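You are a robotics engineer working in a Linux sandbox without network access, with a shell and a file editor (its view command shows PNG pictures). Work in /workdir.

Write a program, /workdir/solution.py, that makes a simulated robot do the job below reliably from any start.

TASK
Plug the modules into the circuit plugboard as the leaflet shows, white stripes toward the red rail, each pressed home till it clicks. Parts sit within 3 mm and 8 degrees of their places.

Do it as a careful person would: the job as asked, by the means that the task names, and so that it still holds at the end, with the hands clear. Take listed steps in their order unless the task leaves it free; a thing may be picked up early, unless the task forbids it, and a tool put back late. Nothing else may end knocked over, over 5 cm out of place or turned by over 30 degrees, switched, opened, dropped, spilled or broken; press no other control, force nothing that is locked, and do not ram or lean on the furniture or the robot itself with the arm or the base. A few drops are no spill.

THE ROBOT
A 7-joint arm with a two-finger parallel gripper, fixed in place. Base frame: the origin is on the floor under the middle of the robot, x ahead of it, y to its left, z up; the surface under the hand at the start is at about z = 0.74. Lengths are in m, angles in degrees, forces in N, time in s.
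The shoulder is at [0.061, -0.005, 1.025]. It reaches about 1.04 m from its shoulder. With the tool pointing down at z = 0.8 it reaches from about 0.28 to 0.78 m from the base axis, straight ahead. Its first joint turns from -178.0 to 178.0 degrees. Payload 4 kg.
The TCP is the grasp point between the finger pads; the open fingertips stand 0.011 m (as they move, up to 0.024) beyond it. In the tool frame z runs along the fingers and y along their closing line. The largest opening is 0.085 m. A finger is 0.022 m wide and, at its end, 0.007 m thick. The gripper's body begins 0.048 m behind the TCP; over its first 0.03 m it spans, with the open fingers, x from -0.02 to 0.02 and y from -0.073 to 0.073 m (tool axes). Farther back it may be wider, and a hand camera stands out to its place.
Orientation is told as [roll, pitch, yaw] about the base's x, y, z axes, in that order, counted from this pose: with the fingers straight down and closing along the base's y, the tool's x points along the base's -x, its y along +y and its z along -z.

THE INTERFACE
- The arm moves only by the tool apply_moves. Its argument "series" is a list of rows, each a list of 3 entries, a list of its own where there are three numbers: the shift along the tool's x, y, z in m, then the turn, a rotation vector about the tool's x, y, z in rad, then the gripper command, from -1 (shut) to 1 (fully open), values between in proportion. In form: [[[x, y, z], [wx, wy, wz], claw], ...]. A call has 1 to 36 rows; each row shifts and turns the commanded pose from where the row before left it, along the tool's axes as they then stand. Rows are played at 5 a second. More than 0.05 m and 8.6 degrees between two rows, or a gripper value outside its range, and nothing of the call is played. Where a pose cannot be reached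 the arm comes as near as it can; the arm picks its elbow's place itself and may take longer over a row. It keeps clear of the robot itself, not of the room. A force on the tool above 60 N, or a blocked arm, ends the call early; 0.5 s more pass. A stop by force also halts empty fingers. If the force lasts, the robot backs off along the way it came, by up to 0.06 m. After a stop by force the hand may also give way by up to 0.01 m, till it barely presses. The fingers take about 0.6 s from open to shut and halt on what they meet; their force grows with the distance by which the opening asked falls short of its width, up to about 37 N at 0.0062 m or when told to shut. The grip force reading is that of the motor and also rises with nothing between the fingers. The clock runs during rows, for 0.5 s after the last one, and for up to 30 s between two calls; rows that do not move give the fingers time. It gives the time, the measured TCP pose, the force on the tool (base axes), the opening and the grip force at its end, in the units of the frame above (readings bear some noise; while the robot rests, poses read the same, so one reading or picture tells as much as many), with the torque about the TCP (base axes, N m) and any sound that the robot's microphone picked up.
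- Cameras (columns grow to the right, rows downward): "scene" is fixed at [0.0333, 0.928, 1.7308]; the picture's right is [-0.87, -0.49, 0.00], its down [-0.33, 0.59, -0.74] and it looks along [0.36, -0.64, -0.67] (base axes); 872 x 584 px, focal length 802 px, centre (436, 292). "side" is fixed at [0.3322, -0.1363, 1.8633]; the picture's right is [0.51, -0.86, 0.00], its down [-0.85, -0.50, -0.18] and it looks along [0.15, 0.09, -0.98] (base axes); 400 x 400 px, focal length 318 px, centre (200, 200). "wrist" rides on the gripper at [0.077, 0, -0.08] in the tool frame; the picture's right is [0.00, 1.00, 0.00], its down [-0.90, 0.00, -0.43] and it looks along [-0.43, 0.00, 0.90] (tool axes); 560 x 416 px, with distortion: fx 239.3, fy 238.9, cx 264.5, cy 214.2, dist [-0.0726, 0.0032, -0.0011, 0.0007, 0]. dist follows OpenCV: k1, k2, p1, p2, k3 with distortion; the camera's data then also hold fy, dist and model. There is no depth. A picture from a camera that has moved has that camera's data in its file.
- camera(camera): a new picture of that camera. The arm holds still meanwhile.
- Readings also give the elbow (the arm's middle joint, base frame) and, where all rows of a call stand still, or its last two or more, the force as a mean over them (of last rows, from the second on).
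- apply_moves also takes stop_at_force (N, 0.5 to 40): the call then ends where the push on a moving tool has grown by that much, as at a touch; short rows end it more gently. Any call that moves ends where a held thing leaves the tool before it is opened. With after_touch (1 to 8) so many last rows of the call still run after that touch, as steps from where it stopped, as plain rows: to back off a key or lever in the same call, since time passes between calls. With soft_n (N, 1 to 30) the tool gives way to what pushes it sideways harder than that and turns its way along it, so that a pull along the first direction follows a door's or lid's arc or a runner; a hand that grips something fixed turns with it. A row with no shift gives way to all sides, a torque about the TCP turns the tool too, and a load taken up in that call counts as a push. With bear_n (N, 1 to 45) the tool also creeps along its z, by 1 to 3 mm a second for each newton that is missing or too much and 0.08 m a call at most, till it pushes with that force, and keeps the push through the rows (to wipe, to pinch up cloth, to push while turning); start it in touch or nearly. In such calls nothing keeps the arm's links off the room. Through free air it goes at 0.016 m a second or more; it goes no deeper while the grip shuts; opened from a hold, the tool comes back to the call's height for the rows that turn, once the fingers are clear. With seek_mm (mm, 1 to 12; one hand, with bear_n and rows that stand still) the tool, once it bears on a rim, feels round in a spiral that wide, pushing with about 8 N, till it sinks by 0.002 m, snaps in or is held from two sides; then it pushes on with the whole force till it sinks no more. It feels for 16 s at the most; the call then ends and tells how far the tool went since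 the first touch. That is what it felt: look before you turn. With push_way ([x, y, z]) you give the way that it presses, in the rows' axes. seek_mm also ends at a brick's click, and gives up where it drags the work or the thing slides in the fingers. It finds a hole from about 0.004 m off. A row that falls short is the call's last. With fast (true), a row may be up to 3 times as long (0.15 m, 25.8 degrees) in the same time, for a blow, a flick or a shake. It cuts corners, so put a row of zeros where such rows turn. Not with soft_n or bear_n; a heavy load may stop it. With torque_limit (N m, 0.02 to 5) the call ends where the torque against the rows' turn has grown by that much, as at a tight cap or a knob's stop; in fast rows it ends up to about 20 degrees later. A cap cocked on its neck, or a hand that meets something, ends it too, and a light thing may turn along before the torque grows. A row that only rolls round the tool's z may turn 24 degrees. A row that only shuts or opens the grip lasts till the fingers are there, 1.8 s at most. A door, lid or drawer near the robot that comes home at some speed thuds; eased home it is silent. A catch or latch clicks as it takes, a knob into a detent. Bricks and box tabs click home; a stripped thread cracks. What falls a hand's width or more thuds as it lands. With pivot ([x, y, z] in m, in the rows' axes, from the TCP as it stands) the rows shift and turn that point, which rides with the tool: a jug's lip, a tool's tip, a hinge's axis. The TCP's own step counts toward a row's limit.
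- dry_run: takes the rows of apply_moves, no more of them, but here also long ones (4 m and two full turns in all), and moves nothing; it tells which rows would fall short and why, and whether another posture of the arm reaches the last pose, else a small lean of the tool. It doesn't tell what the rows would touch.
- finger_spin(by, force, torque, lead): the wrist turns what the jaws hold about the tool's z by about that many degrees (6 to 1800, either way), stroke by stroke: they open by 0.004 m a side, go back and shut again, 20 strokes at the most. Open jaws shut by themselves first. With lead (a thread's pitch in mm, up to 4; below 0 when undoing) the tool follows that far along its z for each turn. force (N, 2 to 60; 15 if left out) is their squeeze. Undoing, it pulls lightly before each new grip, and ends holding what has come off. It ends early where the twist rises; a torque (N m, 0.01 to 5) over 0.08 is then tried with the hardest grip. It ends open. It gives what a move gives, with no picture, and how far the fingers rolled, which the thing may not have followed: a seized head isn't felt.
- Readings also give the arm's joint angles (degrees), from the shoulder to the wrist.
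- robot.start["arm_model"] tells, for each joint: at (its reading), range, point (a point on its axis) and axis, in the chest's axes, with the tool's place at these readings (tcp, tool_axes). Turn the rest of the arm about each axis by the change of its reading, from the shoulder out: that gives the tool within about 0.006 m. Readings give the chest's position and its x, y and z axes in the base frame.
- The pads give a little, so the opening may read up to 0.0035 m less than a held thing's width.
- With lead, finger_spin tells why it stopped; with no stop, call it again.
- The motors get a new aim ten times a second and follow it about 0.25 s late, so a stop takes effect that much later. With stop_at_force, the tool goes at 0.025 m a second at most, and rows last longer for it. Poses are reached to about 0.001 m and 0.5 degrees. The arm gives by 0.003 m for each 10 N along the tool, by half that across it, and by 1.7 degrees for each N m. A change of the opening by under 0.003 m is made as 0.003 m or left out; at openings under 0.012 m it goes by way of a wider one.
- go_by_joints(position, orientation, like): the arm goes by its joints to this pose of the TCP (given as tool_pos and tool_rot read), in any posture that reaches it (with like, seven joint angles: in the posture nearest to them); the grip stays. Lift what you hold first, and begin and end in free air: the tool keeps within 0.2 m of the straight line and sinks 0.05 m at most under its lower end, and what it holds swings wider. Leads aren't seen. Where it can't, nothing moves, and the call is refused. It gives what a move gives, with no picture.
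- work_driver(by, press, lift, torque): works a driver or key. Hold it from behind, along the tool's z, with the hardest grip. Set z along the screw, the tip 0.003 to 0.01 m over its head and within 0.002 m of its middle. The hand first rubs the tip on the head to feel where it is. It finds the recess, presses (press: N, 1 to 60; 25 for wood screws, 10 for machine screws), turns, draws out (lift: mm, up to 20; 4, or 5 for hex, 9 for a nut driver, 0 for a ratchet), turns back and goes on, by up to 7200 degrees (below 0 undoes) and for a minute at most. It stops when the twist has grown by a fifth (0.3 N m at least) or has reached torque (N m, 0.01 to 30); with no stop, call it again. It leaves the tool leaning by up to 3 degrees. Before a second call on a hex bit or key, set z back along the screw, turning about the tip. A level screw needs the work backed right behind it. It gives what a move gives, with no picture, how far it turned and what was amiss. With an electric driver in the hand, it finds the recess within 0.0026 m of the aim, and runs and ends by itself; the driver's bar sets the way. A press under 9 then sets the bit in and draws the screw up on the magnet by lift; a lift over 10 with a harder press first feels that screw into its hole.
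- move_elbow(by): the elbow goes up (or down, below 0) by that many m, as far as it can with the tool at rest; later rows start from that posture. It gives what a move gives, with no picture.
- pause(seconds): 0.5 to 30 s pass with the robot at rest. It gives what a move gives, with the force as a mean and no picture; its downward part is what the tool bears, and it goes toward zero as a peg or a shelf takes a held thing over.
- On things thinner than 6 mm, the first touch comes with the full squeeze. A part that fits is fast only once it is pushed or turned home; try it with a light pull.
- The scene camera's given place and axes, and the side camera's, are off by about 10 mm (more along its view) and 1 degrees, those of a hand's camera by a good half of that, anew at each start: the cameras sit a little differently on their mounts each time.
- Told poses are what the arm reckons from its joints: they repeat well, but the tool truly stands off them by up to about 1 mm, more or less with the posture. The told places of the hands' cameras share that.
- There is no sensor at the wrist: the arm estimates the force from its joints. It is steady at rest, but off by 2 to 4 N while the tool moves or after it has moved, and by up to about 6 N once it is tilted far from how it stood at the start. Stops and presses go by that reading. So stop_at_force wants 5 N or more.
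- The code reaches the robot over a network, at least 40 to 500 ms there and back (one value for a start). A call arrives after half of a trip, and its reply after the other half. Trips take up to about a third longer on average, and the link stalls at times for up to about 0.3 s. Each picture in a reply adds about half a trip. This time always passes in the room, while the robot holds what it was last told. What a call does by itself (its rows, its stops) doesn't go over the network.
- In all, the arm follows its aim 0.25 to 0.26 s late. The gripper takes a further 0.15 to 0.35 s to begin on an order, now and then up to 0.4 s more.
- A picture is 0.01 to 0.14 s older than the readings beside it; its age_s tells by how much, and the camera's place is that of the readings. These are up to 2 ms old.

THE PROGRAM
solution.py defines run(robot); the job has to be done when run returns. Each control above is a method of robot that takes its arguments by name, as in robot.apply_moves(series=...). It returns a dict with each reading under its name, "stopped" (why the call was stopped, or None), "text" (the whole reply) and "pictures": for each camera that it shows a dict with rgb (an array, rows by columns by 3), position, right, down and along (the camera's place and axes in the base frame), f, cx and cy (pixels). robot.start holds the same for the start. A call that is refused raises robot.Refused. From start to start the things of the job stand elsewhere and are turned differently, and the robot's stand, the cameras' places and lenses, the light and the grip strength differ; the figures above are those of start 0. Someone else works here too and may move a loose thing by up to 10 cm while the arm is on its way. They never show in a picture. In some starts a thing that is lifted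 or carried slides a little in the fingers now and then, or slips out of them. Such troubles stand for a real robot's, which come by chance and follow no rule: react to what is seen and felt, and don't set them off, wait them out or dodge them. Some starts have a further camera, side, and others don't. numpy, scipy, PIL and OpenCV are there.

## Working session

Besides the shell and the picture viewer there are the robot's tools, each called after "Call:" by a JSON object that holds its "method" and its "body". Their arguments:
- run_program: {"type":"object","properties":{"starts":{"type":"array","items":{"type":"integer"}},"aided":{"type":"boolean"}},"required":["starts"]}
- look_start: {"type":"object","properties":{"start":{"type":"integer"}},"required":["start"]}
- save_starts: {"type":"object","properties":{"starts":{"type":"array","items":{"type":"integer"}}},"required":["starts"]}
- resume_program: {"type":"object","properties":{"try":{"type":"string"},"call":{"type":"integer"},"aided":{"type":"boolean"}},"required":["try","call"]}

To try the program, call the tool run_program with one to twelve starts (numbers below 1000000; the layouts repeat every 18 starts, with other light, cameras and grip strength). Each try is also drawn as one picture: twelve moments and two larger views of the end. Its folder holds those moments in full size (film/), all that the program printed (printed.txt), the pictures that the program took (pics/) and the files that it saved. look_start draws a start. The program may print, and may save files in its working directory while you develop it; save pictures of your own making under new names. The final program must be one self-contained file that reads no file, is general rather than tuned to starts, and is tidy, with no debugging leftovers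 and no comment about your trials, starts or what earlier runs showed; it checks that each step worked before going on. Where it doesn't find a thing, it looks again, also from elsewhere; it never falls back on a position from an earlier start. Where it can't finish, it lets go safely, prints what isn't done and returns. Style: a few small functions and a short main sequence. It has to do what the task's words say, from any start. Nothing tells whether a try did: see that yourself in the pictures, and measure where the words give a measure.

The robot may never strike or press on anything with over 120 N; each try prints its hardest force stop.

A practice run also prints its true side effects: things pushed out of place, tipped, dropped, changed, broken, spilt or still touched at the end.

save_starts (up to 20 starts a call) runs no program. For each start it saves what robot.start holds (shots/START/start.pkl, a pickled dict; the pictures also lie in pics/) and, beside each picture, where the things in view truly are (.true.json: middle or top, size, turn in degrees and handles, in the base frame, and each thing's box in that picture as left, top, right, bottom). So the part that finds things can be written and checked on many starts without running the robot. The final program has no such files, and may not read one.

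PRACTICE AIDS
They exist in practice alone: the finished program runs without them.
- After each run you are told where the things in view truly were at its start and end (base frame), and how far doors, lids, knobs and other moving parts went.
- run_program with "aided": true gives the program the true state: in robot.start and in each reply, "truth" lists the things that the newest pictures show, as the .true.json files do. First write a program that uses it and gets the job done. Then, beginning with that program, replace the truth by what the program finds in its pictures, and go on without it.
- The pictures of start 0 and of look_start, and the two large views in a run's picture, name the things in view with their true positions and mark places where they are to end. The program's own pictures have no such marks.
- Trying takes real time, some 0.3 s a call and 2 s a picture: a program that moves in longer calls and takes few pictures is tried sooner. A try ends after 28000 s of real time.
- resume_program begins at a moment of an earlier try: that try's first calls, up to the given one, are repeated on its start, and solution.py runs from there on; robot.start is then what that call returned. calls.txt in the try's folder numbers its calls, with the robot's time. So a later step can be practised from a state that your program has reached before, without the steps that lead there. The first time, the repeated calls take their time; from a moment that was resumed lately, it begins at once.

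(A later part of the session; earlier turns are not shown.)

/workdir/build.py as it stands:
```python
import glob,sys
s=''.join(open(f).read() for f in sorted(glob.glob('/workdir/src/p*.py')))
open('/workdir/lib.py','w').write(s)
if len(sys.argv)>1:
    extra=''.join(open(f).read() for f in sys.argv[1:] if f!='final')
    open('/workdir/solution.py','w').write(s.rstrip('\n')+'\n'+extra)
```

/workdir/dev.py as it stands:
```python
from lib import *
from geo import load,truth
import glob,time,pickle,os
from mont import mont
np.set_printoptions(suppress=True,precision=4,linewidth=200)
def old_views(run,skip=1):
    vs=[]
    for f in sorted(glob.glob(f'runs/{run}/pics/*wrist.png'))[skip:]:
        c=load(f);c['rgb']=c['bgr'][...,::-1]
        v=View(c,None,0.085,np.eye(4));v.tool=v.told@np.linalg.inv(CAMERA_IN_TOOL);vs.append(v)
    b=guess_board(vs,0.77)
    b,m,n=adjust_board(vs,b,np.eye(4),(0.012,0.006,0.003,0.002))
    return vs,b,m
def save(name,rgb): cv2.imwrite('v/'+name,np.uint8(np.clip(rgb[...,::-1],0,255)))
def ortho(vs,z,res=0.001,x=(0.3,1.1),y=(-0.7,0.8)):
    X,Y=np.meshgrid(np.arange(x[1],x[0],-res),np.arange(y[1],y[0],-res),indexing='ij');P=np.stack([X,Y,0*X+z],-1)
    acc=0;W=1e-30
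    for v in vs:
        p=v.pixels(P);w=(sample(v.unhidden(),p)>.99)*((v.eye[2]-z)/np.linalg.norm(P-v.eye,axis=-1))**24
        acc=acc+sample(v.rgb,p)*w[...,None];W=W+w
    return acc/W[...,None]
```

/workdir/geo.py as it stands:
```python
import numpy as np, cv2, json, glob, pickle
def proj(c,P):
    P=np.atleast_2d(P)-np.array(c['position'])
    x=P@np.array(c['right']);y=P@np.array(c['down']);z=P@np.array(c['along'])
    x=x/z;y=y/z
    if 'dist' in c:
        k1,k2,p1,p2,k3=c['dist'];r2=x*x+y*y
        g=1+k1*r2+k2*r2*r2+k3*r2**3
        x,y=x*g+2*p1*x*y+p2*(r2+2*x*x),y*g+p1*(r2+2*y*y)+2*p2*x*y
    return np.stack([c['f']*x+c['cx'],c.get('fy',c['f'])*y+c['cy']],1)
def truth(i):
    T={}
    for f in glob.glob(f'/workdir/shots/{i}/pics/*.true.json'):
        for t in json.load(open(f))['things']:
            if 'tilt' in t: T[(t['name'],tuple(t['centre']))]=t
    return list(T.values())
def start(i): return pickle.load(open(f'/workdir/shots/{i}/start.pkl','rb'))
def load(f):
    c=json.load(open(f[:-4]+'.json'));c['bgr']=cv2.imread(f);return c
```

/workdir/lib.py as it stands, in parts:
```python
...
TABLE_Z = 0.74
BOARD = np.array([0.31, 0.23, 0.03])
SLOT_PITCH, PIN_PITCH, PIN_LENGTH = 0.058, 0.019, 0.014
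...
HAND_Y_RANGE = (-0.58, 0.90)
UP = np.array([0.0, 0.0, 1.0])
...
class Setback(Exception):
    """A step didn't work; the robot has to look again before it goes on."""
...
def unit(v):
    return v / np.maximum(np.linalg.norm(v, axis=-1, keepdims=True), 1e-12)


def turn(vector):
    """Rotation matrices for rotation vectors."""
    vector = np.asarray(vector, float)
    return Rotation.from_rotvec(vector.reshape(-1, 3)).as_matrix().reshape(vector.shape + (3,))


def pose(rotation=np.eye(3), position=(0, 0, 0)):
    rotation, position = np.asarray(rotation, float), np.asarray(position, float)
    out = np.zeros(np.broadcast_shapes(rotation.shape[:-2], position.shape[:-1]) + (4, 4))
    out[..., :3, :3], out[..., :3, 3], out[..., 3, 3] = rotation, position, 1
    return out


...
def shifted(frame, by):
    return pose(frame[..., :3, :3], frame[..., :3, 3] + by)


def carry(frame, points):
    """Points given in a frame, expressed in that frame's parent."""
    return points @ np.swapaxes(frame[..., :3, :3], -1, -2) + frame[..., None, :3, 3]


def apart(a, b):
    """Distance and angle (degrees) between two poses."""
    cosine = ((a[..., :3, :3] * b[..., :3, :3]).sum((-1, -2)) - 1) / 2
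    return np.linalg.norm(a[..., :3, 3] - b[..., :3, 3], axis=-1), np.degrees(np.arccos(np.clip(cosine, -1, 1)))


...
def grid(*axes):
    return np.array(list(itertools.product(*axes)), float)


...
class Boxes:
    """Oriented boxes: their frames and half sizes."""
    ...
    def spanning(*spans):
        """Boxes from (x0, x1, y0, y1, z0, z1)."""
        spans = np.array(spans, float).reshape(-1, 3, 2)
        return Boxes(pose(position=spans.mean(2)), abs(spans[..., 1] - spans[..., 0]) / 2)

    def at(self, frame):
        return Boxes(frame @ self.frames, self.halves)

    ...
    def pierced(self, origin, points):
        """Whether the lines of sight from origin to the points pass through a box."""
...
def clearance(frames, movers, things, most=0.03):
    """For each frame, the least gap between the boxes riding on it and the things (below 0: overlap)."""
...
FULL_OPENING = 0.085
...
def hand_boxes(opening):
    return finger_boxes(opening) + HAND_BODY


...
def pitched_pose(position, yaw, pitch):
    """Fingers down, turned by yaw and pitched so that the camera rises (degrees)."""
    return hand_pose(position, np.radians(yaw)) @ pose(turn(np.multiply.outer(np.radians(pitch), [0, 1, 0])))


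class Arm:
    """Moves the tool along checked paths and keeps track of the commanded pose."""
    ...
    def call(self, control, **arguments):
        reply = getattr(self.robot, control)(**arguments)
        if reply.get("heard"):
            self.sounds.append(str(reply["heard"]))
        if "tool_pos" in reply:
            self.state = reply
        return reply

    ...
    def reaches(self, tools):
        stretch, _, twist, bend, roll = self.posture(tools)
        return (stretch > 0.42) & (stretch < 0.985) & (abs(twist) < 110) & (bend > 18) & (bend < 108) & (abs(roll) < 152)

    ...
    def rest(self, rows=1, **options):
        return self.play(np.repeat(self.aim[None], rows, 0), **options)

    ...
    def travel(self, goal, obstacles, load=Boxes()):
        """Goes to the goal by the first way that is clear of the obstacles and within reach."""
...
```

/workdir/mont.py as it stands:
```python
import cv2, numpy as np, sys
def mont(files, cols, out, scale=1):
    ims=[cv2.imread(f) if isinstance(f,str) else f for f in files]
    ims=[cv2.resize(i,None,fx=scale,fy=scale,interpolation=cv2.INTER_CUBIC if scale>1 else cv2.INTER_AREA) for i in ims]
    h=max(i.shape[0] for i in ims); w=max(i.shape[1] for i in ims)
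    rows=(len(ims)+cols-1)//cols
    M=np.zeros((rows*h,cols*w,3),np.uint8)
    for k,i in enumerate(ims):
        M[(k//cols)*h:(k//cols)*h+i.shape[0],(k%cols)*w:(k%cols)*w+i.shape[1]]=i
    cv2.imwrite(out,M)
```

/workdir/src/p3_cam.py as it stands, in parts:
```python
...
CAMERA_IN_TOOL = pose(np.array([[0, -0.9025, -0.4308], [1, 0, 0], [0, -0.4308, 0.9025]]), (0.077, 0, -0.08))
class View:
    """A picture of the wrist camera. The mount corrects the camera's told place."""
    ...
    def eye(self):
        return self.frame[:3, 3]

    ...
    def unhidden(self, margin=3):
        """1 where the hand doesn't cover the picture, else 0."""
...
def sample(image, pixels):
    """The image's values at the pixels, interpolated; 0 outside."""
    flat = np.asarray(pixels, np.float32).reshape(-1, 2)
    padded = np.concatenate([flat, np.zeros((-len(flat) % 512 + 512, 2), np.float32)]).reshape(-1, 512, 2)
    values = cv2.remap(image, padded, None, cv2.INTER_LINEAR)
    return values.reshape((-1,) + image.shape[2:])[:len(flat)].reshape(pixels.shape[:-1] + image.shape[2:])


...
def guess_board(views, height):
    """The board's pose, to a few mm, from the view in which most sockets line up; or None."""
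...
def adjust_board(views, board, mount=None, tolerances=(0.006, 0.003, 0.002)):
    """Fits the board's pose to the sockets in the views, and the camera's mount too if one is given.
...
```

View /workdir/v/a.png

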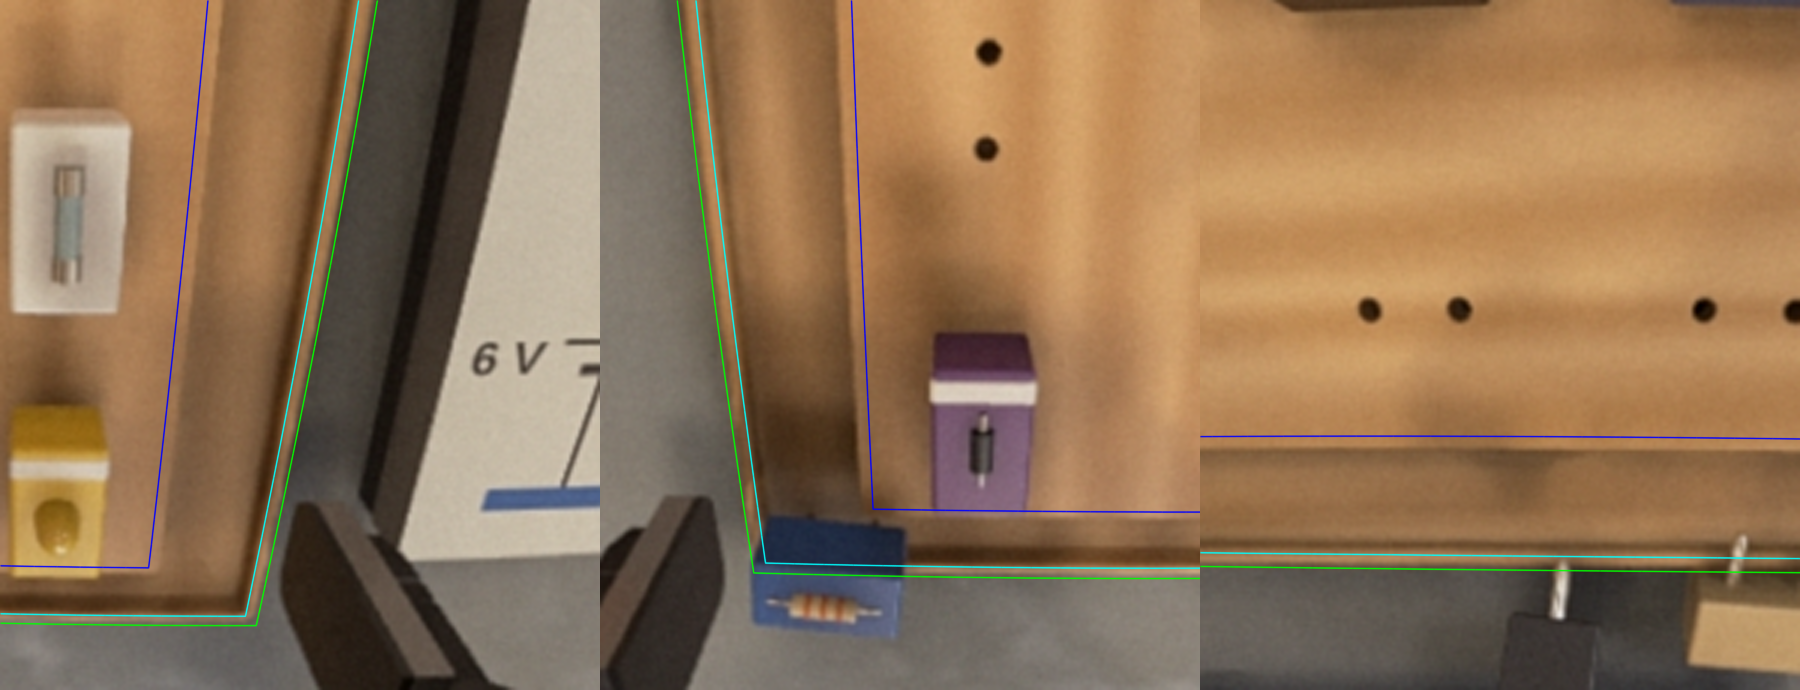

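```bash
cd /workdir/src; cat > p4_scene.py <<'E'

# ---------------------------------------------------------------- the other things on the table

MAP_CELL = 0.002
MAP_X, MAP_Y = np.arange(0.28, 1.0, MAP_CELL), np.arange(HAND_Y_RANGE[0], HAND_Y_RANGE[1], MAP_CELL)
RIM = 0.011

ROOM_BOXES = Boxes.spanning((0.2, 1.3, -0.7, 1.0, TABLE_Z - 0.1, TABLE_Z),
                            (0.0, 1.3, HAND_Y_RANGE[0] - 0.3, HAND_Y_RANGE[0], 0.6, 1.3))
BOARD_BOXES = Boxes(pose(position=[(0, 0, -BOARD[2] / 2)]), BOARD[None] / 2)
TRAY_BOXES = Boxes.spanning(
    (-0.155, 0.155, -0.13, 0.13, 0, 0.005), (-0.125, 0.125, -0.095, 0.095, 0, 0.021),
    (-0.155, -0.150, -0.13, 0.13, 0, RIM), (0.150, 0.155, -0.13, 0.13, 0, RIM),
    (-0.155, 0.155, -0.13, -0.125, 0, RIM), (-0.155, 0.155, 0.125, 0.13, 0, RIM))
CORD_TRAY_BOXES = Boxes.spanning((0, 0.2, -0.155, 0.155, 0, RIM), (0.015, 0.2, -0.14, 0.14, 0, 0.018))
LEAFLET_BOXES = (Boxes.spanning((-0.002, 0.004, -0.212, 0.212, 0, 0.305)).at(pose(turn([0, np.radians(30), 0])))
                 + Boxes.spanning((0, 0.16, -0.212, 0.212, 0, 0.005)))


def board_white(views, board):
    """The colour of the board's blank parts, against which other colours are judged."""
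    blank = carry(board, grid((np.arange(4) - 1.5) * SLOT_PITCH, np.linspace(-0.08, 0.08, 9), [0]))
    seen = [sample(view.rgb, view.pixels(blank))[sample(view.unhidden(), view.pixels(blank)) > 0.99] for view in views]
    return np.percentile(np.concatenate(seen), 60, axis=0).astype(np.float32)


def tones(view, white):
    """Per pixel: redness, blueness (both against green) and brightness, as logarithms; the board's are 0."""
    logs = np.log((cv2.GaussianBlur(view.rgb, (0, 0), 0.7) + 8) / (white + 8))
    return np.dstack([logs[..., 0] - logs[..., 1], logs[..., 2] - logs[..., 1], logs.max(2)])


def ramp(value, low, high):
    return np.clip((value - low) / (high - low), 0, 1).astype(np.float32)


def level_map(views, images, height):
    """For each cell of the map, the least value that the views show at that height."""
    cells = np.stack([*np.meshgrid(MAP_X, MAP_Y), np.full((len(MAP_Y), len(MAP_X)), height)], -1)
    least = np.full(cells.shape[:2], np.inf, np.float32)
    for view, image in zip(views, images):
        pixels = view.pixels(cells)
        steep = unit(view.eye - cells)[..., 2] > 0.68
        least = np.where(steep & (sample(view.unhidden(), pixels) > 0.99), np.minimum(least, sample(image, pixels)), least)
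    return np.where(np.isfinite(least), least, 0).astype(np.float32)


def map_pixels(points):
    return (points[..., :2] - (MAP_X[0], MAP_Y[0])) / MAP_CELL


def blank_out(chart, frame, half):
    cv2.fillConvexPoly(chart, np.int32(map_pixels(carry(frame, np.array(
        [(-1, -1, 0), (-1, 1, 0), (1, 1, 0), (1, -1, 0)]) * (*half, 0)))), 0)


def climb(score, frames, shift, tilt, rounds, tries=24):
    """Improves each frame's score by random steps in its own axes that shrink round by round."""
    random, scores = np.random.default_rng(0), score(frames)
    for size in np.geomspace(1, 0.15, rounds):
        steps = random.normal(size=(2, len(frames), tries, 3)) * size
        steps *= random.random(steps.shape) < 0.6
        trials = frames[:, None] @ pose(turn(steps[0] * tilt), steps[1] * shift)
        values = score(trials.reshape(-1, 4, 4)).reshape(len(frames), tries)
        best = trials[np.arange(len(frames)), values.argmax(1)]
        frames = np.where((values.max(1) > scores)[:, None, None], best, frames)
        scores = np.maximum(scores, values.max(1))
    return frames, scores


def find_outline(chart, corners, yaws):
    """Where on the table an outline (inside to the left of its run) best bounds a bright area, and how well."""
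    corners = np.column_stack([corners, np.zeros(len(corners))])
    points = np.concatenate([np.linspace(a, b, 10)[1:-1] for a, b in zip(corners, corners[1:])])
    inward = np.repeat(np.cross(UP, unit(np.diff(corners, axis=0))), 8, 0)

    def contrast(blur):
        soft = cv2.GaussianBlur(chart, (0, 0), blur / MAP_CELL)
        return lambda frames: (sample(soft, map_pixels(carry(frames, points + inward * blur * 1.5)))
                               - sample(soft, map_pixels(carry(frames, points - inward * blur * 1.5)))).mean(-1)

    coarse, places = contrast(0.008), grid(MAP_X[::6], MAP_Y[::6], [TABLE_Z])
    starts = np.array([max(((values.max(), values.argmax()) for values in [coarse(pose(turn(UP * yaw), places))]))
                       for yaw in yaws])
    frames = pose(turn(np.outer(yaws, UP)), places[starts[:, 1].astype(int)])
    frames, _ = climb(coarse, frames, (0.006, 0.006, 0), (0, 0, 0.04), 6)
    frames, scores = climb(contrast(0.002), frames, (0.003, 0.003, 0), (0, 0, 0.015), 10)
    return frames[scores.argmax()], scores.max()


def find_fixtures(views, white, board):
    """Boxes for the module trays, the cord trays and the leaflet."""
    shades = [tones(view, white) for view in views]
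    wood = level_map(views, [ramp(shade[..., 0] - shade[..., 1], 0.2, 0.4) for shade in shades], TABLE_Z + RIM)
    paper = level_map(views, [ramp(shade[..., 2], -0.5, -0.2) * ramp(shade[..., 0] - shade[..., 1], 0.3, 0.15)
                              for shade in shades], TABLE_Z + 0.004)
    blank_out(paper, board, BOARD[:2] / 2)
    facing = np.radians(np.arange(-20, 21, 5))
    leaflet, fit = find_outline(paper, [(0.05, 0.21), (0, 0.21), (0, -0.21), (0.05, -0.21)], facing)
    if fit < 0.3:
        raise Setback("the leaflet isn't found")
    boxes = LEAFLET_BOXES.at(shifted(leaflet, -0.002 * leaflet[:3, 0]))
    for _ in range(2):
        outline = np.array([(1, 1), (-1, 1), (-1, -1), (1, -1), (1, 1)]) * TRAY_BOXES.halves[0, :2]
        tray, fit = find_outline(wood, outline, np.radians(np.arange(-90, 90, 6)))
        if fit > 0.4:
            boxes += TRAY_BOXES.at(tray)
            blank_out(wood, tray, TRAY_BOXES.halves[0, :2] + 0.004)
    wood[:, MAP_X < leaflet[0, 3] - 0.1] = 0
    for _ in range(2):
        tray, fit = find_outline(wood, [(0.1, 0.155), (0, 0.155), (0, -0.155), (0.1, -0.155)], facing)
        if fit > 0.3:
            boxes += CORD_TRAY_BOXES.at(tray)
            blank_out(wood, tray, (0.25, 0.165))
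    return boxes


# ---------------------------------------------------------------- where to look from

def viewpoints(arm, target, obstacles):
    """Reachable, clear tool poses from which the camera sees a point from close by, with their drawbacks."""
    options = grid(range(0, 360, 30), (0, 20, 40), range(0, 360, 45), (14, 30), (0.15, 0.19, 0.24))
    yaw, pitch, bearing, slant, distance = options.T
    bearing, slant = np.radians(bearing), np.radians(slant)
    way = np.column_stack([np.sin(slant) * np.cos(bearing), np.sin(slant) * np.sin(bearing), np.cos(slant)])
    tools = pitched_pose((0, 0, 0), yaw, pitch)
    cameras = tools @ CAMERA_IN_TOOL
    tools[:, :3, 3] = target + way * distance[:, None] - cameras[:, :3, 3]
    x, y, z = np.einsum("nij,ni->jn", cameras[:, :3, :3], -way)
    framed = (y > -0.55 * z) & (((abs(x) < 0.7 * z) & (y < 0.02 * z)) | ((abs(x) < 0.16 * z) & (y < 0.45 * z)))
    keep = np.nonzero(framed & arm.reaches(tools) & (tools[:, 2, 3] > TABLE_Z + 0.085))[0]
    keep = keep[clearance(tools[keep], hand_boxes(FULL_OPENING), obstacles) > 0.02]
    eyes = target + way[keep] * distance[keep, None]
    around = target + grid((-0.012, 0.012), (-0.012, 0.012), [0.006])
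    hidden = np.array([obstacles.pierced(eye, around).mean() for eye in eyes])
    return tools[keep], way[keep], 8 * distance[keep] + 2 * hidden


def next_viewpoints(arm, target, obstacles, earlier):
    """The best few tool poses for a further look at a point, given the views of it so far."""
    tools, ways, cost = viewpoints(arm, target, obstacles)
    distance, angle = apart(tools, arm.aim)
    cost = cost + distance + angle / 250
    if earlier:
        likeness = (ways @ unit(np.array([view.eye for view in earlier]) - target).T).max(1)
        cost -= np.minimum(np.degrees(np.arccos(np.clip(likeness, -1, 1))), 48) / 30
    return tools[np.argsort(cost)[:40:4]]

E
python3 - <<'E'
s=open('p4_scene.py').read()
s=s.replace('''    starts = np.array([max(((values.max(), values.argmax()) for values in [coarse(pose(turn(UP * yaw), places))]))
                       for yaw in yaws])
    frames = pose(turn(np.outer(yaws, UP)), places[starts[:, 1].astype(int)])
''','''    starts = [places[coarse(pose(turn(UP * yaw), places)).argmax()] for yaw in yaws]
    frames = pose(turn(np.outer(yaws, UP)), starts)
''')
open('p4_scene.py','w').write(s)
E
cd ..; cat > collect2.py <<'E'

def run(robot):
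    import pickle
    arm=Arm(robot);raw=[];obs=ROOM_BOXES+Boxes.spanning((0.1,1.2,-1,1,0.6,0.81),(0.8,1.2,-1,1,0.6,1.02));mount=np.eye(4);TR={}
    def look(Ts,tag):
        for T in Ts:
            try: arm.travel(T,obs);break
            except Setback as e: print(e,tag)
        else: return
        arm.rest()
        r=arm.call('camera',camera='wrist');p=r['pictures']['wrist']
        for t in r['truth']: TR[t['name'],tuple(np.round(t['centre'],2))]=t
        raw.append((tag,p,arm.tool,arm.opening,r['truth']));return View(p,arm.tool,arm.opening,mount)
    vs=[]
    for t in robot.start['truth']: TR[t['name'],tuple(np.round(t['centre'],2))]=t
    for y in (-0.38,-0.19,0,0.19,0.38,0.56): vs.append(look([pitched_pose([0.52 if y<0.5 else 0.40,y,0.96],180,0)],'survey'))
    for y in (0.58,0.38,0.19,0,-0.19,-0.38): vs.append(look([pitched_pose([0.66 if y<0.5 else 0.58,y,0.93],180,25)],'survey'))
    vs=[v for v in vs if v]
    b=guess_board(vs,0.77)
    x,y=min(b[0,3],0.62),b[1,3]
    cs=[look([T],'cal') for T in (pitched_pose([x,y-0.06,0.91],90,30),pitched_pose([x-0.05,y+0.08,0.92],100,-12),pitched_pose([x,y+0.06,0.91],270,30))]
    b,mount,n=adjust_board(vs+[c for c in cs if c],b,mount,(0.012,0.006,0.003,0.002))
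    white=board_white(vs,b)
    obs=ROOM_BOXES+BOARD_BOXES.at(b)+find_fixtures(vs,white,b)
    mods=[t for t in TR.values() if t['name'].endswith('module')]
    for t in sorted(mods,key=lambda t:t['centre'][1]):
        if t['tilt']==0 and abs(t['yaw']+90)<2 and t['name'][0] not in 'fly': continue
        c=np.array(t['centre']);seen=[]
        for k in range(3):
            v=look(next_viewpoints(arm,c,obs,seen),(t['name'],tuple(t['centre'])))
            if v: seen.append(v)
    pickle.dump(raw,open('views.pkl','wb'))
E
python3 build.py collect2.py; python3 - <<'E'
from dev import *
for st in (2,5,11):
    vs,b,m=old_views(f'007_start{st}');vs=vs[3:]
    w=board_white(vs,b);t=time.time();F=find_fixtures(vs,w,b);print(w,time.time()-t)
    for i in (1,2,8,14,16):
        if i<len(F.frames): print('  ',F.frames[i][:3,3],np.degrees(np.arctan2(F.frames[i][1,0],F.frames[i][0,0])).round(1))
    print([(t['name'],t['centre'],t['yaw']) for t in truth(st) if 'tray' in t['name']])
class R: start=pickle.load(open('shots/11/start.pkl','rb'))
arm=Arm(R);obs=ROOM_BOXES+BOARD_BOXES.at(b)+F
for c in ([0.61,0.692,0.758],[0.843,-0.254,0.758],[0.765,-0.12,0.76],[0.376,-0.216,0.751],[0.582,-0.495,0.752]):
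    t=time.time();print(len(viewpoints(arm,np.array(c),obs)[0]),time.time()-t)
E
```

```text
[232.8445 209.2641 175.4789] 1.708359956741333
   [0.927  0.0211 0.7425] 0.0
   [ 0.6642 -0.301   0.7425] -0.0
   [0.6694 0.3504 0.7425] -1.7
   [ 0.9489 -0.362   0.7455] -0.0
   [0.941  0.4221 0.7455] 0.0
[('right module tray', [0.665, -0.3, 0.75], -90.0)]
[219.0719 208.7937 186.0484] 1.710141897201538
   [0.9885 0.022  0.7425] 1.6
   [ 0.616  -0.299   0.7425] -0.0
   [0.6161 0.339  0.7425] -0.0
   [ 0.9111 -0.394   0.7455] 0.0
   [0.9235 0.4303 0.7455] 1.6
[('right module tray', [0.615, -0.3, 0.75], -90.0)]
[198.0867 186.866  160.0781] 1.7985484600067139
   [0.9879 0.0824 0.7425] 1.4
   [0.616  0.391  0.7425] 0.0
   [ 0.616  -0.2508  0.7425] -0.0
   [ 0.909  -0.354   0.7455] -0.1
   [0.9076 0.4678 0.7455] -0.6
[]
33 0.005560636520385742
65 0.008024215698242188
228 0.022565603256225586
284 0.028436899185180664
119 0.016834259033203125
```

```bash
cd /workdir; python3 - <<'E'
from dev import *
ims=[]
for st in (5,11):
    vs,b,m=old_views(f'007_start{st}');vs=vs[3:]
    white=board_white(vs,b)
    shades = [tones(view, white) for view in vs]
    wood = level_map(vs, [ramp(shade[..., 0] - shade[..., 1], 0.2, 0.4) for shade in shades], TABLE_Z + RIM)
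    paper = level_map(vs, [ramp(shade[..., 2], -0.5, -0.2) * ramp(shade[..., 0] - shade[..., 1], 0.3, 0.15) for shade in shades], TABLE_Z + 0.004)
    ims.append(np.dstack([wood,paper,paper]).transpose(1,0,2)[::-1,::-1]*255)
save('a.png',np.hstack(ims))
E
```

```text
(no output)
```

View /workdir/v/a.png

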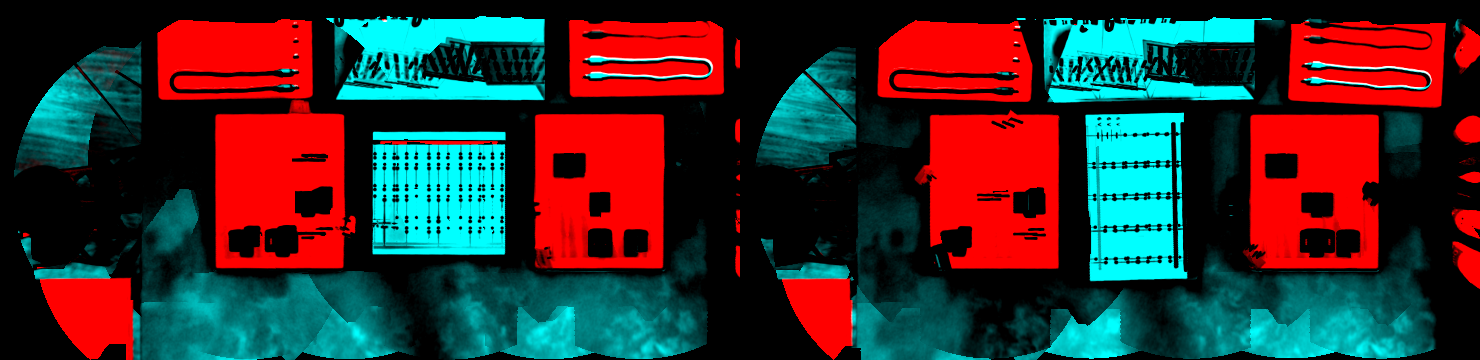

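```bash
cd /workdir && ls && cat build.py && cat src/p1_base.py && cat src/p2_arm.py
```

```text
build.py
cal0.py
collect1.py
collect2.py
dev.py
geo.py
kin0.py
lib.py
mont.py
mv.py
mv2.py
pics
runs
shots
solution.py
src
start0
v
import glob,sys
s=''.join(open(f).read() for f in sorted(glob.glob('/workdir/src/p*.py')))
open('/workdir/lib.py','w').write(s)
if len(sys.argv)>1:
    extra=''.join(open(f).read() for f in sys.argv[1:] if f!='final')
    open('/workdir/solution.py','w').write(s.rstrip('\n')+'\n'+extra)
"""Plugs the modules of the lamp circuit into the plugboard, in the leaflet's order.

The wrist camera is calibrated on the board's sockets; then board, trays, leaflet and modules are
located. Each module is measured from close by, turned upright (by way of the table where one
grip won't do), measured again in the hand, felt into its sockets and pressed till it clicks.
"""
import itertools
from dataclasses import dataclass, field

import cv2
import numpy as np
from scipy import ndimage
from scipy.optimize import least_squares
from scipy.spatial import cKDTree
from scipy.spatial.transform import Rotation

# The leaflet's steps as (kind, column, row): columns count from the battery, rows from the red rail.
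CIRCUIT = [
    ("link", 0, 1), ("fuse", 0, 0),
    ("red lamp", 1, 2), ("blue resistor", 1, 1), ("link", 1, 0),
    ("yellow lamp", 2, 2), ("beige resistor", 2, 1), ("diode", 2, 0),
    ("green lamp", 3, 2), ("beige resistor", 3, 1), ("link", 3, 0),
    ("orange lamp", 4, 2), ("blue resistor", 4, 1), ("diode", 4, 0),
]

# Sizes in m. A module's frame lies in the middle of its body: y towards the stripe, z away from the pins.
TABLE_Z = 0.74
BOARD = np.array([0.31, 0.23, 0.03])
SLOT_PITCH, PIN_PITCH, PIN_LENGTH = 0.058, 0.019, 0.014
BODY = np.array([0.011, 0.019, 0.010])
HAND_Y_RANGE = (-0.58, 0.90)

UP = np.array([0.0, 0.0, 1.0])
FINGERS_DOWN = np.diag([-1.0, 1.0, -1.0])


class Setback(Exception):
    """A step didn't work; the robot has to look again before it goes on."""


# ---------------------------------------------------------------- geometry

def unit(v):
    return v / np.maximum(np.linalg.norm(v, axis=-1, keepdims=True), 1e-12)


def turn(vector):
    """Rotation matrices for rotation vectors."""
    vector = np.asarray(vector, float)
    return Rotation.from_rotvec(vector.reshape(-1, 3)).as_matrix().reshape(vector.shape + (3,))


def pose(rotation=np.eye(3), position=(0, 0, 0)):
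    rotation, position = np.asarray(rotation, float), np.asarray(position, float)
    out = np.zeros(np.broadcast_shapes(rotation.shape[:-2], position.shape[:-1]) + (4, 4))
    out[..., :3, :3], out[..., :3, 3], out[..., 3, 3] = rotation, position, 1
    return out


def flat_pose(x, y, z, yaw):
    return pose(turn(UP * yaw), (x, y, z))


def shifted(frame, by):
    return pose(frame[..., :3, :3], frame[..., :3, 3] + by)


def carry(frame, points):
    """Points given in a frame, expressed in that frame's parent."""
    return points @ np.swapaxes(frame[..., :3, :3], -1, -2) + frame[..., None, :3, 3]


def apart(a, b):
    """Distance and angle (degrees) between two poses."""
    cosine = ((a[..., :3, :3] * b[..., :3, :3]).sum((-1, -2)) - 1) / 2
    return np.linalg.norm(a[..., :3, 3] - b[..., :3, 3], axis=-1), np.degrees(np.arccos(np.clip(cosine, -1, 1)))


def angle_about(a, b, axis):
    return np.degrees(np.arctan2((np.cross(a, b) * axis).sum(-1), (a * b).sum(-1)))


def grid(*axes):
    return np.array(list(itertools.product(*axes)), float)


@dataclass
class Boxes:
    """Oriented boxes: their frames and half sizes."""
    frames: np.ndarray = field(default_factory=lambda: np.zeros((0, 4, 4)))
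    halves: np.ndarray = field(default_factory=lambda: np.zeros((0, 3)))

    @staticmethod
    def spanning(*spans):
        """Boxes from (x0, x1, y0, y1, z0, z1)."""
        spans = np.array(spans, float).reshape(-1, 3, 2)
        return Boxes(pose(position=spans.mean(2)), abs(spans[..., 1] - spans[..., 0]) / 2)

    def at(self, frame):
        return Boxes(frame @ self.frames, self.halves)

    def grown(self, by):
        return Boxes(self.frames, self.halves + by)

    def __add__(self, other):
        return Boxes(np.concatenate([self.frames, other.frames]), np.concatenate([self.halves, other.halves]))

    def pierced(self, origin, points):
        """Whether the lines of sight from origin to the points pass through a box."""
        inverse = np.linalg.inv(self.frames)
        start = carry(inverse, np.reshape(origin, (-1, 3)))
        way = carry(inverse, points) - start + 1e-12
        reach = self.halves[:, None] / abs(way)
        enter, leave = (-start / way - reach).max(-1), (-start / way + reach).min(-1)
        return ((enter < leave) & (enter < 1) & (leave > 0)).any(0)


def clearance(frames, movers, things, most=0.03):
    """For each frame, the least gap between the boxes riding on it and the things (below 0: overlap)."""
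    riding = frames[:, None] @ movers.frames
    offset = riding[:, :, None, :3, 3] - things.frames[:, :3, 3]
    local = np.einsum("nmti,tij->nmtj", offset, things.frames[:, :3, :3])
    rough = np.linalg.norm(np.maximum(abs(local) - things.halves, 0), axis=-1)
    n, m, t = np.nonzero(rough < np.linalg.norm(movers.halves, axis=1)[:, None] + most)
    own = np.swapaxes(riding[n, m, :3, :3], 1, 2) @ things.frames[t, :3, :3]
    crossed = np.cross(own[:, :, None], np.eye(3)).reshape(-1, 9, 3)
    axes = unit(np.concatenate([own, np.broadcast_to(np.eye(3), own.shape), crossed], 1))
    gaps = (abs(axes @ local[n, m, t, :, None]) - abs(axes) @ things.halves[t, :, None]
            - abs(axes @ np.swapaxes(own, 1, 2)) @ movers.halves[m, :, None])[..., 0]
    out = np.full(len(frames), most)
    np.minimum.at(out, n, np.where(axes.any(-1), gaps, -1).max(1, initial=-1))
    return out


# ---------------------------------------------------------------- the arm

FULL_OPENING = 0.085
HAND_BODY = Boxes.spanning(
    (-0.020, 0.020, -0.046, 0.046, -0.105, -0.050), (-0.038, 0.038, -0.038, 0.038, -0.170, -0.102),
    (-0.056, -0.030, -0.015, 0.015, -0.124, -0.085), (0.030, 0.079, -0.046, 0.046, -0.170, -0.139),
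    (-0.043, 0.043, -0.043, 0.043, -0.355, -0.170),
) + Boxes(pose(turn([0, -0.445, 0]), (0.083, 0, -0.101))[None], np.full((1, 3), 0.015))


def fingertip(opening):
    """How far the fingertips stand beyond the TCP."""
    return np.interp(opening, [0, 0.022, 0.038, 0.051, 0.07, 0.085], [0.0242, 0.0236, 0.0223, 0.0203, 0.016, 0.011])


def finger_boxes(opening):
    y, z = opening / 2, fingertip(opening)
    parts = [(0.011, y, y + 0.007, z - 0.038, z), (0.007, y, y + 0.014, z - 0.040, z - 0.006),
             (0.014, y, y + 0.032, z - 0.062, z - 0.042), (0.019, 0, y + 0.030 + (0.085 - opening) * 0.4, -0.1, z - 0.060)]
    return Boxes.spanning(*[(-x, x, side * y0, side * y1, z0, z1) for x, y0, y1, z0, z1 in parts for side in (1, -1)])


def hand_boxes(opening):
    return finger_boxes(opening) + HAND_BODY


def hand_pose(position, yaw, lean=(0, 0, 0)):
    """Fingers down, turned by yaw about the vertical, then leant by a level rotation vector (radians)."""
    return pose(turn(lean) @ turn(np.multiply.outer(yaw, UP)) @ FINGERS_DOWN, position)


def pitched_pose(position, yaw, pitch):
    """Fingers down, turned by yaw and pitched so that the camera rises (degrees)."""
    return hand_pose(position, np.radians(yaw)) @ pose(turn(np.multiply.outer(np.radians(pitch), [0, 1, 0])))


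class Arm:
    """Moves the tool along checked paths and keeps track of the commanded pose."""

    def __init__(self, robot):
        self.robot, self.state, self.sounds = robot, robot.start, []
        model, chest = robot.start["arm_model"], np.array(robot.start["chest position"])
        joints = np.array([model["point"][1], model["point"][3], model["point"][5], model["tcp"]])
        self.links = np.linalg.norm(np.diff(joints, axis=0), axis=1)
        self.shoulder = chest + [*model["point"][0][:2], joints[0, 2]]
        self.aim, self.opening, self.shut = self.tool, FULL_OPENING, False

    @property
    def tool(self):
        rotation = Rotation.from_euler("xyz", self.state["tool_rot"], degrees=True).as_matrix()
        return pose(rotation @ FINGERS_DOWN, self.state["tool_pos"])

    def call(self, control, **arguments):
        reply = getattr(self.robot, control)(**arguments)
        if reply.get("heard"):
            self.sounds.append(str(reply["heard"]))
        if "tool_pos" in reply:
            self.state = reply
        return reply

    def posture(self, tools):
        """Stretch of the arm (1 is straight), bearing, and the three wrist angles, with the elbow up."""
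        upper, lower, hand = self.links
        fingers = tools[..., :3, 2]
        wrist = tools[..., :3, 3] - hand * fingers - self.shoulder
        span = np.linalg.norm(wrist, axis=-1, keepdims=True)
        hinge = unit(np.cross(UP, wrist))
        along = (span ** 2 + upper ** 2 - lower ** 2) / (2 * span)
        elbow = (along * wrist + np.sqrt(np.maximum(upper ** 2 - along ** 2, 0)) * np.cross(wrist, hinge)) / span
        forearm = unit(wrist - elbow)
        bend = unit(np.cross(forearm, fingers))
        return (span[..., 0] / (upper + lower), np.degrees(np.arctan2(wrist[..., 1], wrist[..., 0])),
                angle_about(hinge, bend, -forearm), angle_about(forearm, fingers, bend),
                angle_about(-bend, tools[..., :3, 1], -fingers))

    def reaches(self, tools):
        stretch, _, twist, bend, roll = self.posture(tools)
        return (stretch > 0.42) & (stretch < 0.985) & (abs(twist) < 110) & (bend > 18) & (bend < 108) & (abs(roll) < 152)

    def yaw_and_lean(self, tool, roll=None):
        """The arguments of hand_pose for a tool pose, with the yaw wound as the last joint will be."""
        fingers = tool[:3, 2]
        lean = unit(np.cross(-UP, fingers)) * np.arccos(np.clip(-fingers[2], -1, 1))
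        level = turn(-lean) @ tool[:3, :3] @ FINGERS_DOWN
        _, bearing, _, _, planned_roll = self.posture(tool)
        near = np.radians((planned_roll if roll is None else roll) + bearing + 180)
        return near + (np.arctan2(level[1, 0], level[0, 0]) - near + np.pi) % (2 * np.pi) - np.pi, lean

    def route(self, stations):
        """Closely spaced poses from the commanded pose through the stations."""
        keys = [np.hstack([self.aim[:3, 3], *self.yaw_and_lean(self.aim, self.state["joint angles"][6])])]
        keys += [np.hstack([tool[:3, 3], *self.yaw_and_lean(tool)]) for tool in stations]
        steps = []
        for a, b in zip(keys, keys[1:]):
            count = max(np.linalg.norm(b[:3] - a[:3]) / 0.04, np.linalg.norm(b[3:] - a[3:]) / 0.13)
            steps += [*np.linspace(a, b, int(count) + 2)[1:], b]
        steps = np.array(steps[:-1])
        return hand_pose(steps[:, :3], steps[:, 3], steps[:, 4:])

    def rows(self, poses):
        grip = -1.0 if self.shut else min(1.0, 2 * self.opening / FULL_OPENING - 1)
        steps = np.linalg.inv(np.concatenate([self.aim[None], poses[:-1]])) @ poses
        turns = Rotation.from_matrix(steps[:, :3, :3]).as_rotvec()
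        return [[step[:3, 3].tolist(), rotation.tolist(), float(grip)] for step, rotation in zip(steps, turns)]

    def can_follow(self, poses):
        """Asks the robot whether the arm gets through the poses."""
        kept = poses[::-1][::-(-len(poses) // 36)][::-1]
        return "would fall short" not in self.call("dry_run", series=self.rows(kept))

    def play(self, poses, **options):
        """Moves through the poses; tells whether the end was reached."""
        for first in range(0, len(poses), 36):
            part = poses[first:first + 36]
            reply = self.call("apply_moves", series=self.rows(part), **options)
            distance, angle = apart(part[-1], self.tool)
            strayed = bool(reply["stopped"]) or distance > 0.006 or angle > 2.5
            error = Rotation.from_matrix(self.tool[:3, :3] @ part[-1, :3, :3].T).as_rotvec()
            self.aim = pose(turn(error * (1 if angle > 2.5 else 0.25)) @ part[-1, :3, :3], self.tool[:3, 3])
            if strayed:
                return False
            self.aim[:3, 3] += 0.7 * (part[-1, :3, 3] - self.tool[:3, 3])
        return True

    def slide(self, goal, step=0.02, **options):
        """Moves straight to a nearby pose."""
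        distance, angle = apart(self.aim, goal)
        share = np.linspace(0, 1, int(max(distance / step, angle / 7)) + 2)[1:, None]
        rotation = Rotation.from_matrix(goal[:3, :3] @ self.aim[:3, :3].T).as_rotvec()
        way = goal[:3, 3] - self.aim[:3, 3]
        return self.play(pose(turn(share * rotation) @ self.aim[:3, :3], self.aim[:3, 3] + share * way), **options)

    def rest(self, rows=1, **options):
        return self.play(np.repeat(self.aim[None], rows, 0), **options)

    def detours(self, goal):
        """Lists of stations that end at the goal, the most direct first."""
        yield [goal]
        ends = self.aim, goal
        for height in (0.86, 0.92):
            yield [shifted(end, UP * max(0, height - end[2, 3])) for end in ends] + [goal]
        for height, radius in ((0.90, 0.66), (0.94, 0.55), (1.0, 0.48)):
            inner = []
            for end in ends:
                yaw, lean = self.yaw_and_lean(end)
                place = end[:2, 3] * min(1, radius / np.linalg.norm(end[:2, 3]))
                inner.append(hand_pose([*place, max(height, end[2, 3])], yaw, lean * 0.5))
            yield inner + [goal]
            yield [shifted(self.aim, UP * 0.04)] + inner + [shifted(goal, UP * 0.04), goal]

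    def travel(self, goal, obstacles, load=Boxes()):
        """Goes to the goal by the first way that is clear of the obstacles and within reach."""
        movers = hand_boxes(self.opening) + load
        ends = np.array([self.aim, goal])
        end_gaps = clearance(ends, movers, obstacles)
        for stations in self.detours(goal):
            poses = self.route(stations)
            away = np.linalg.norm(poses[:, None, :3, 3] - ends[:, :3, 3], axis=-1)
            needed = np.minimum(0.02, (end_gaps - 0.003 + 0.15 * away).min(1))
            if (clearance(poses, movers, obstacles) >= needed).all() and self.can_follow(poses):
                if self.play(poses):
                    return
                raise Setback("the arm was stopped on its way")
        raise Setback("there is no clear way")
```

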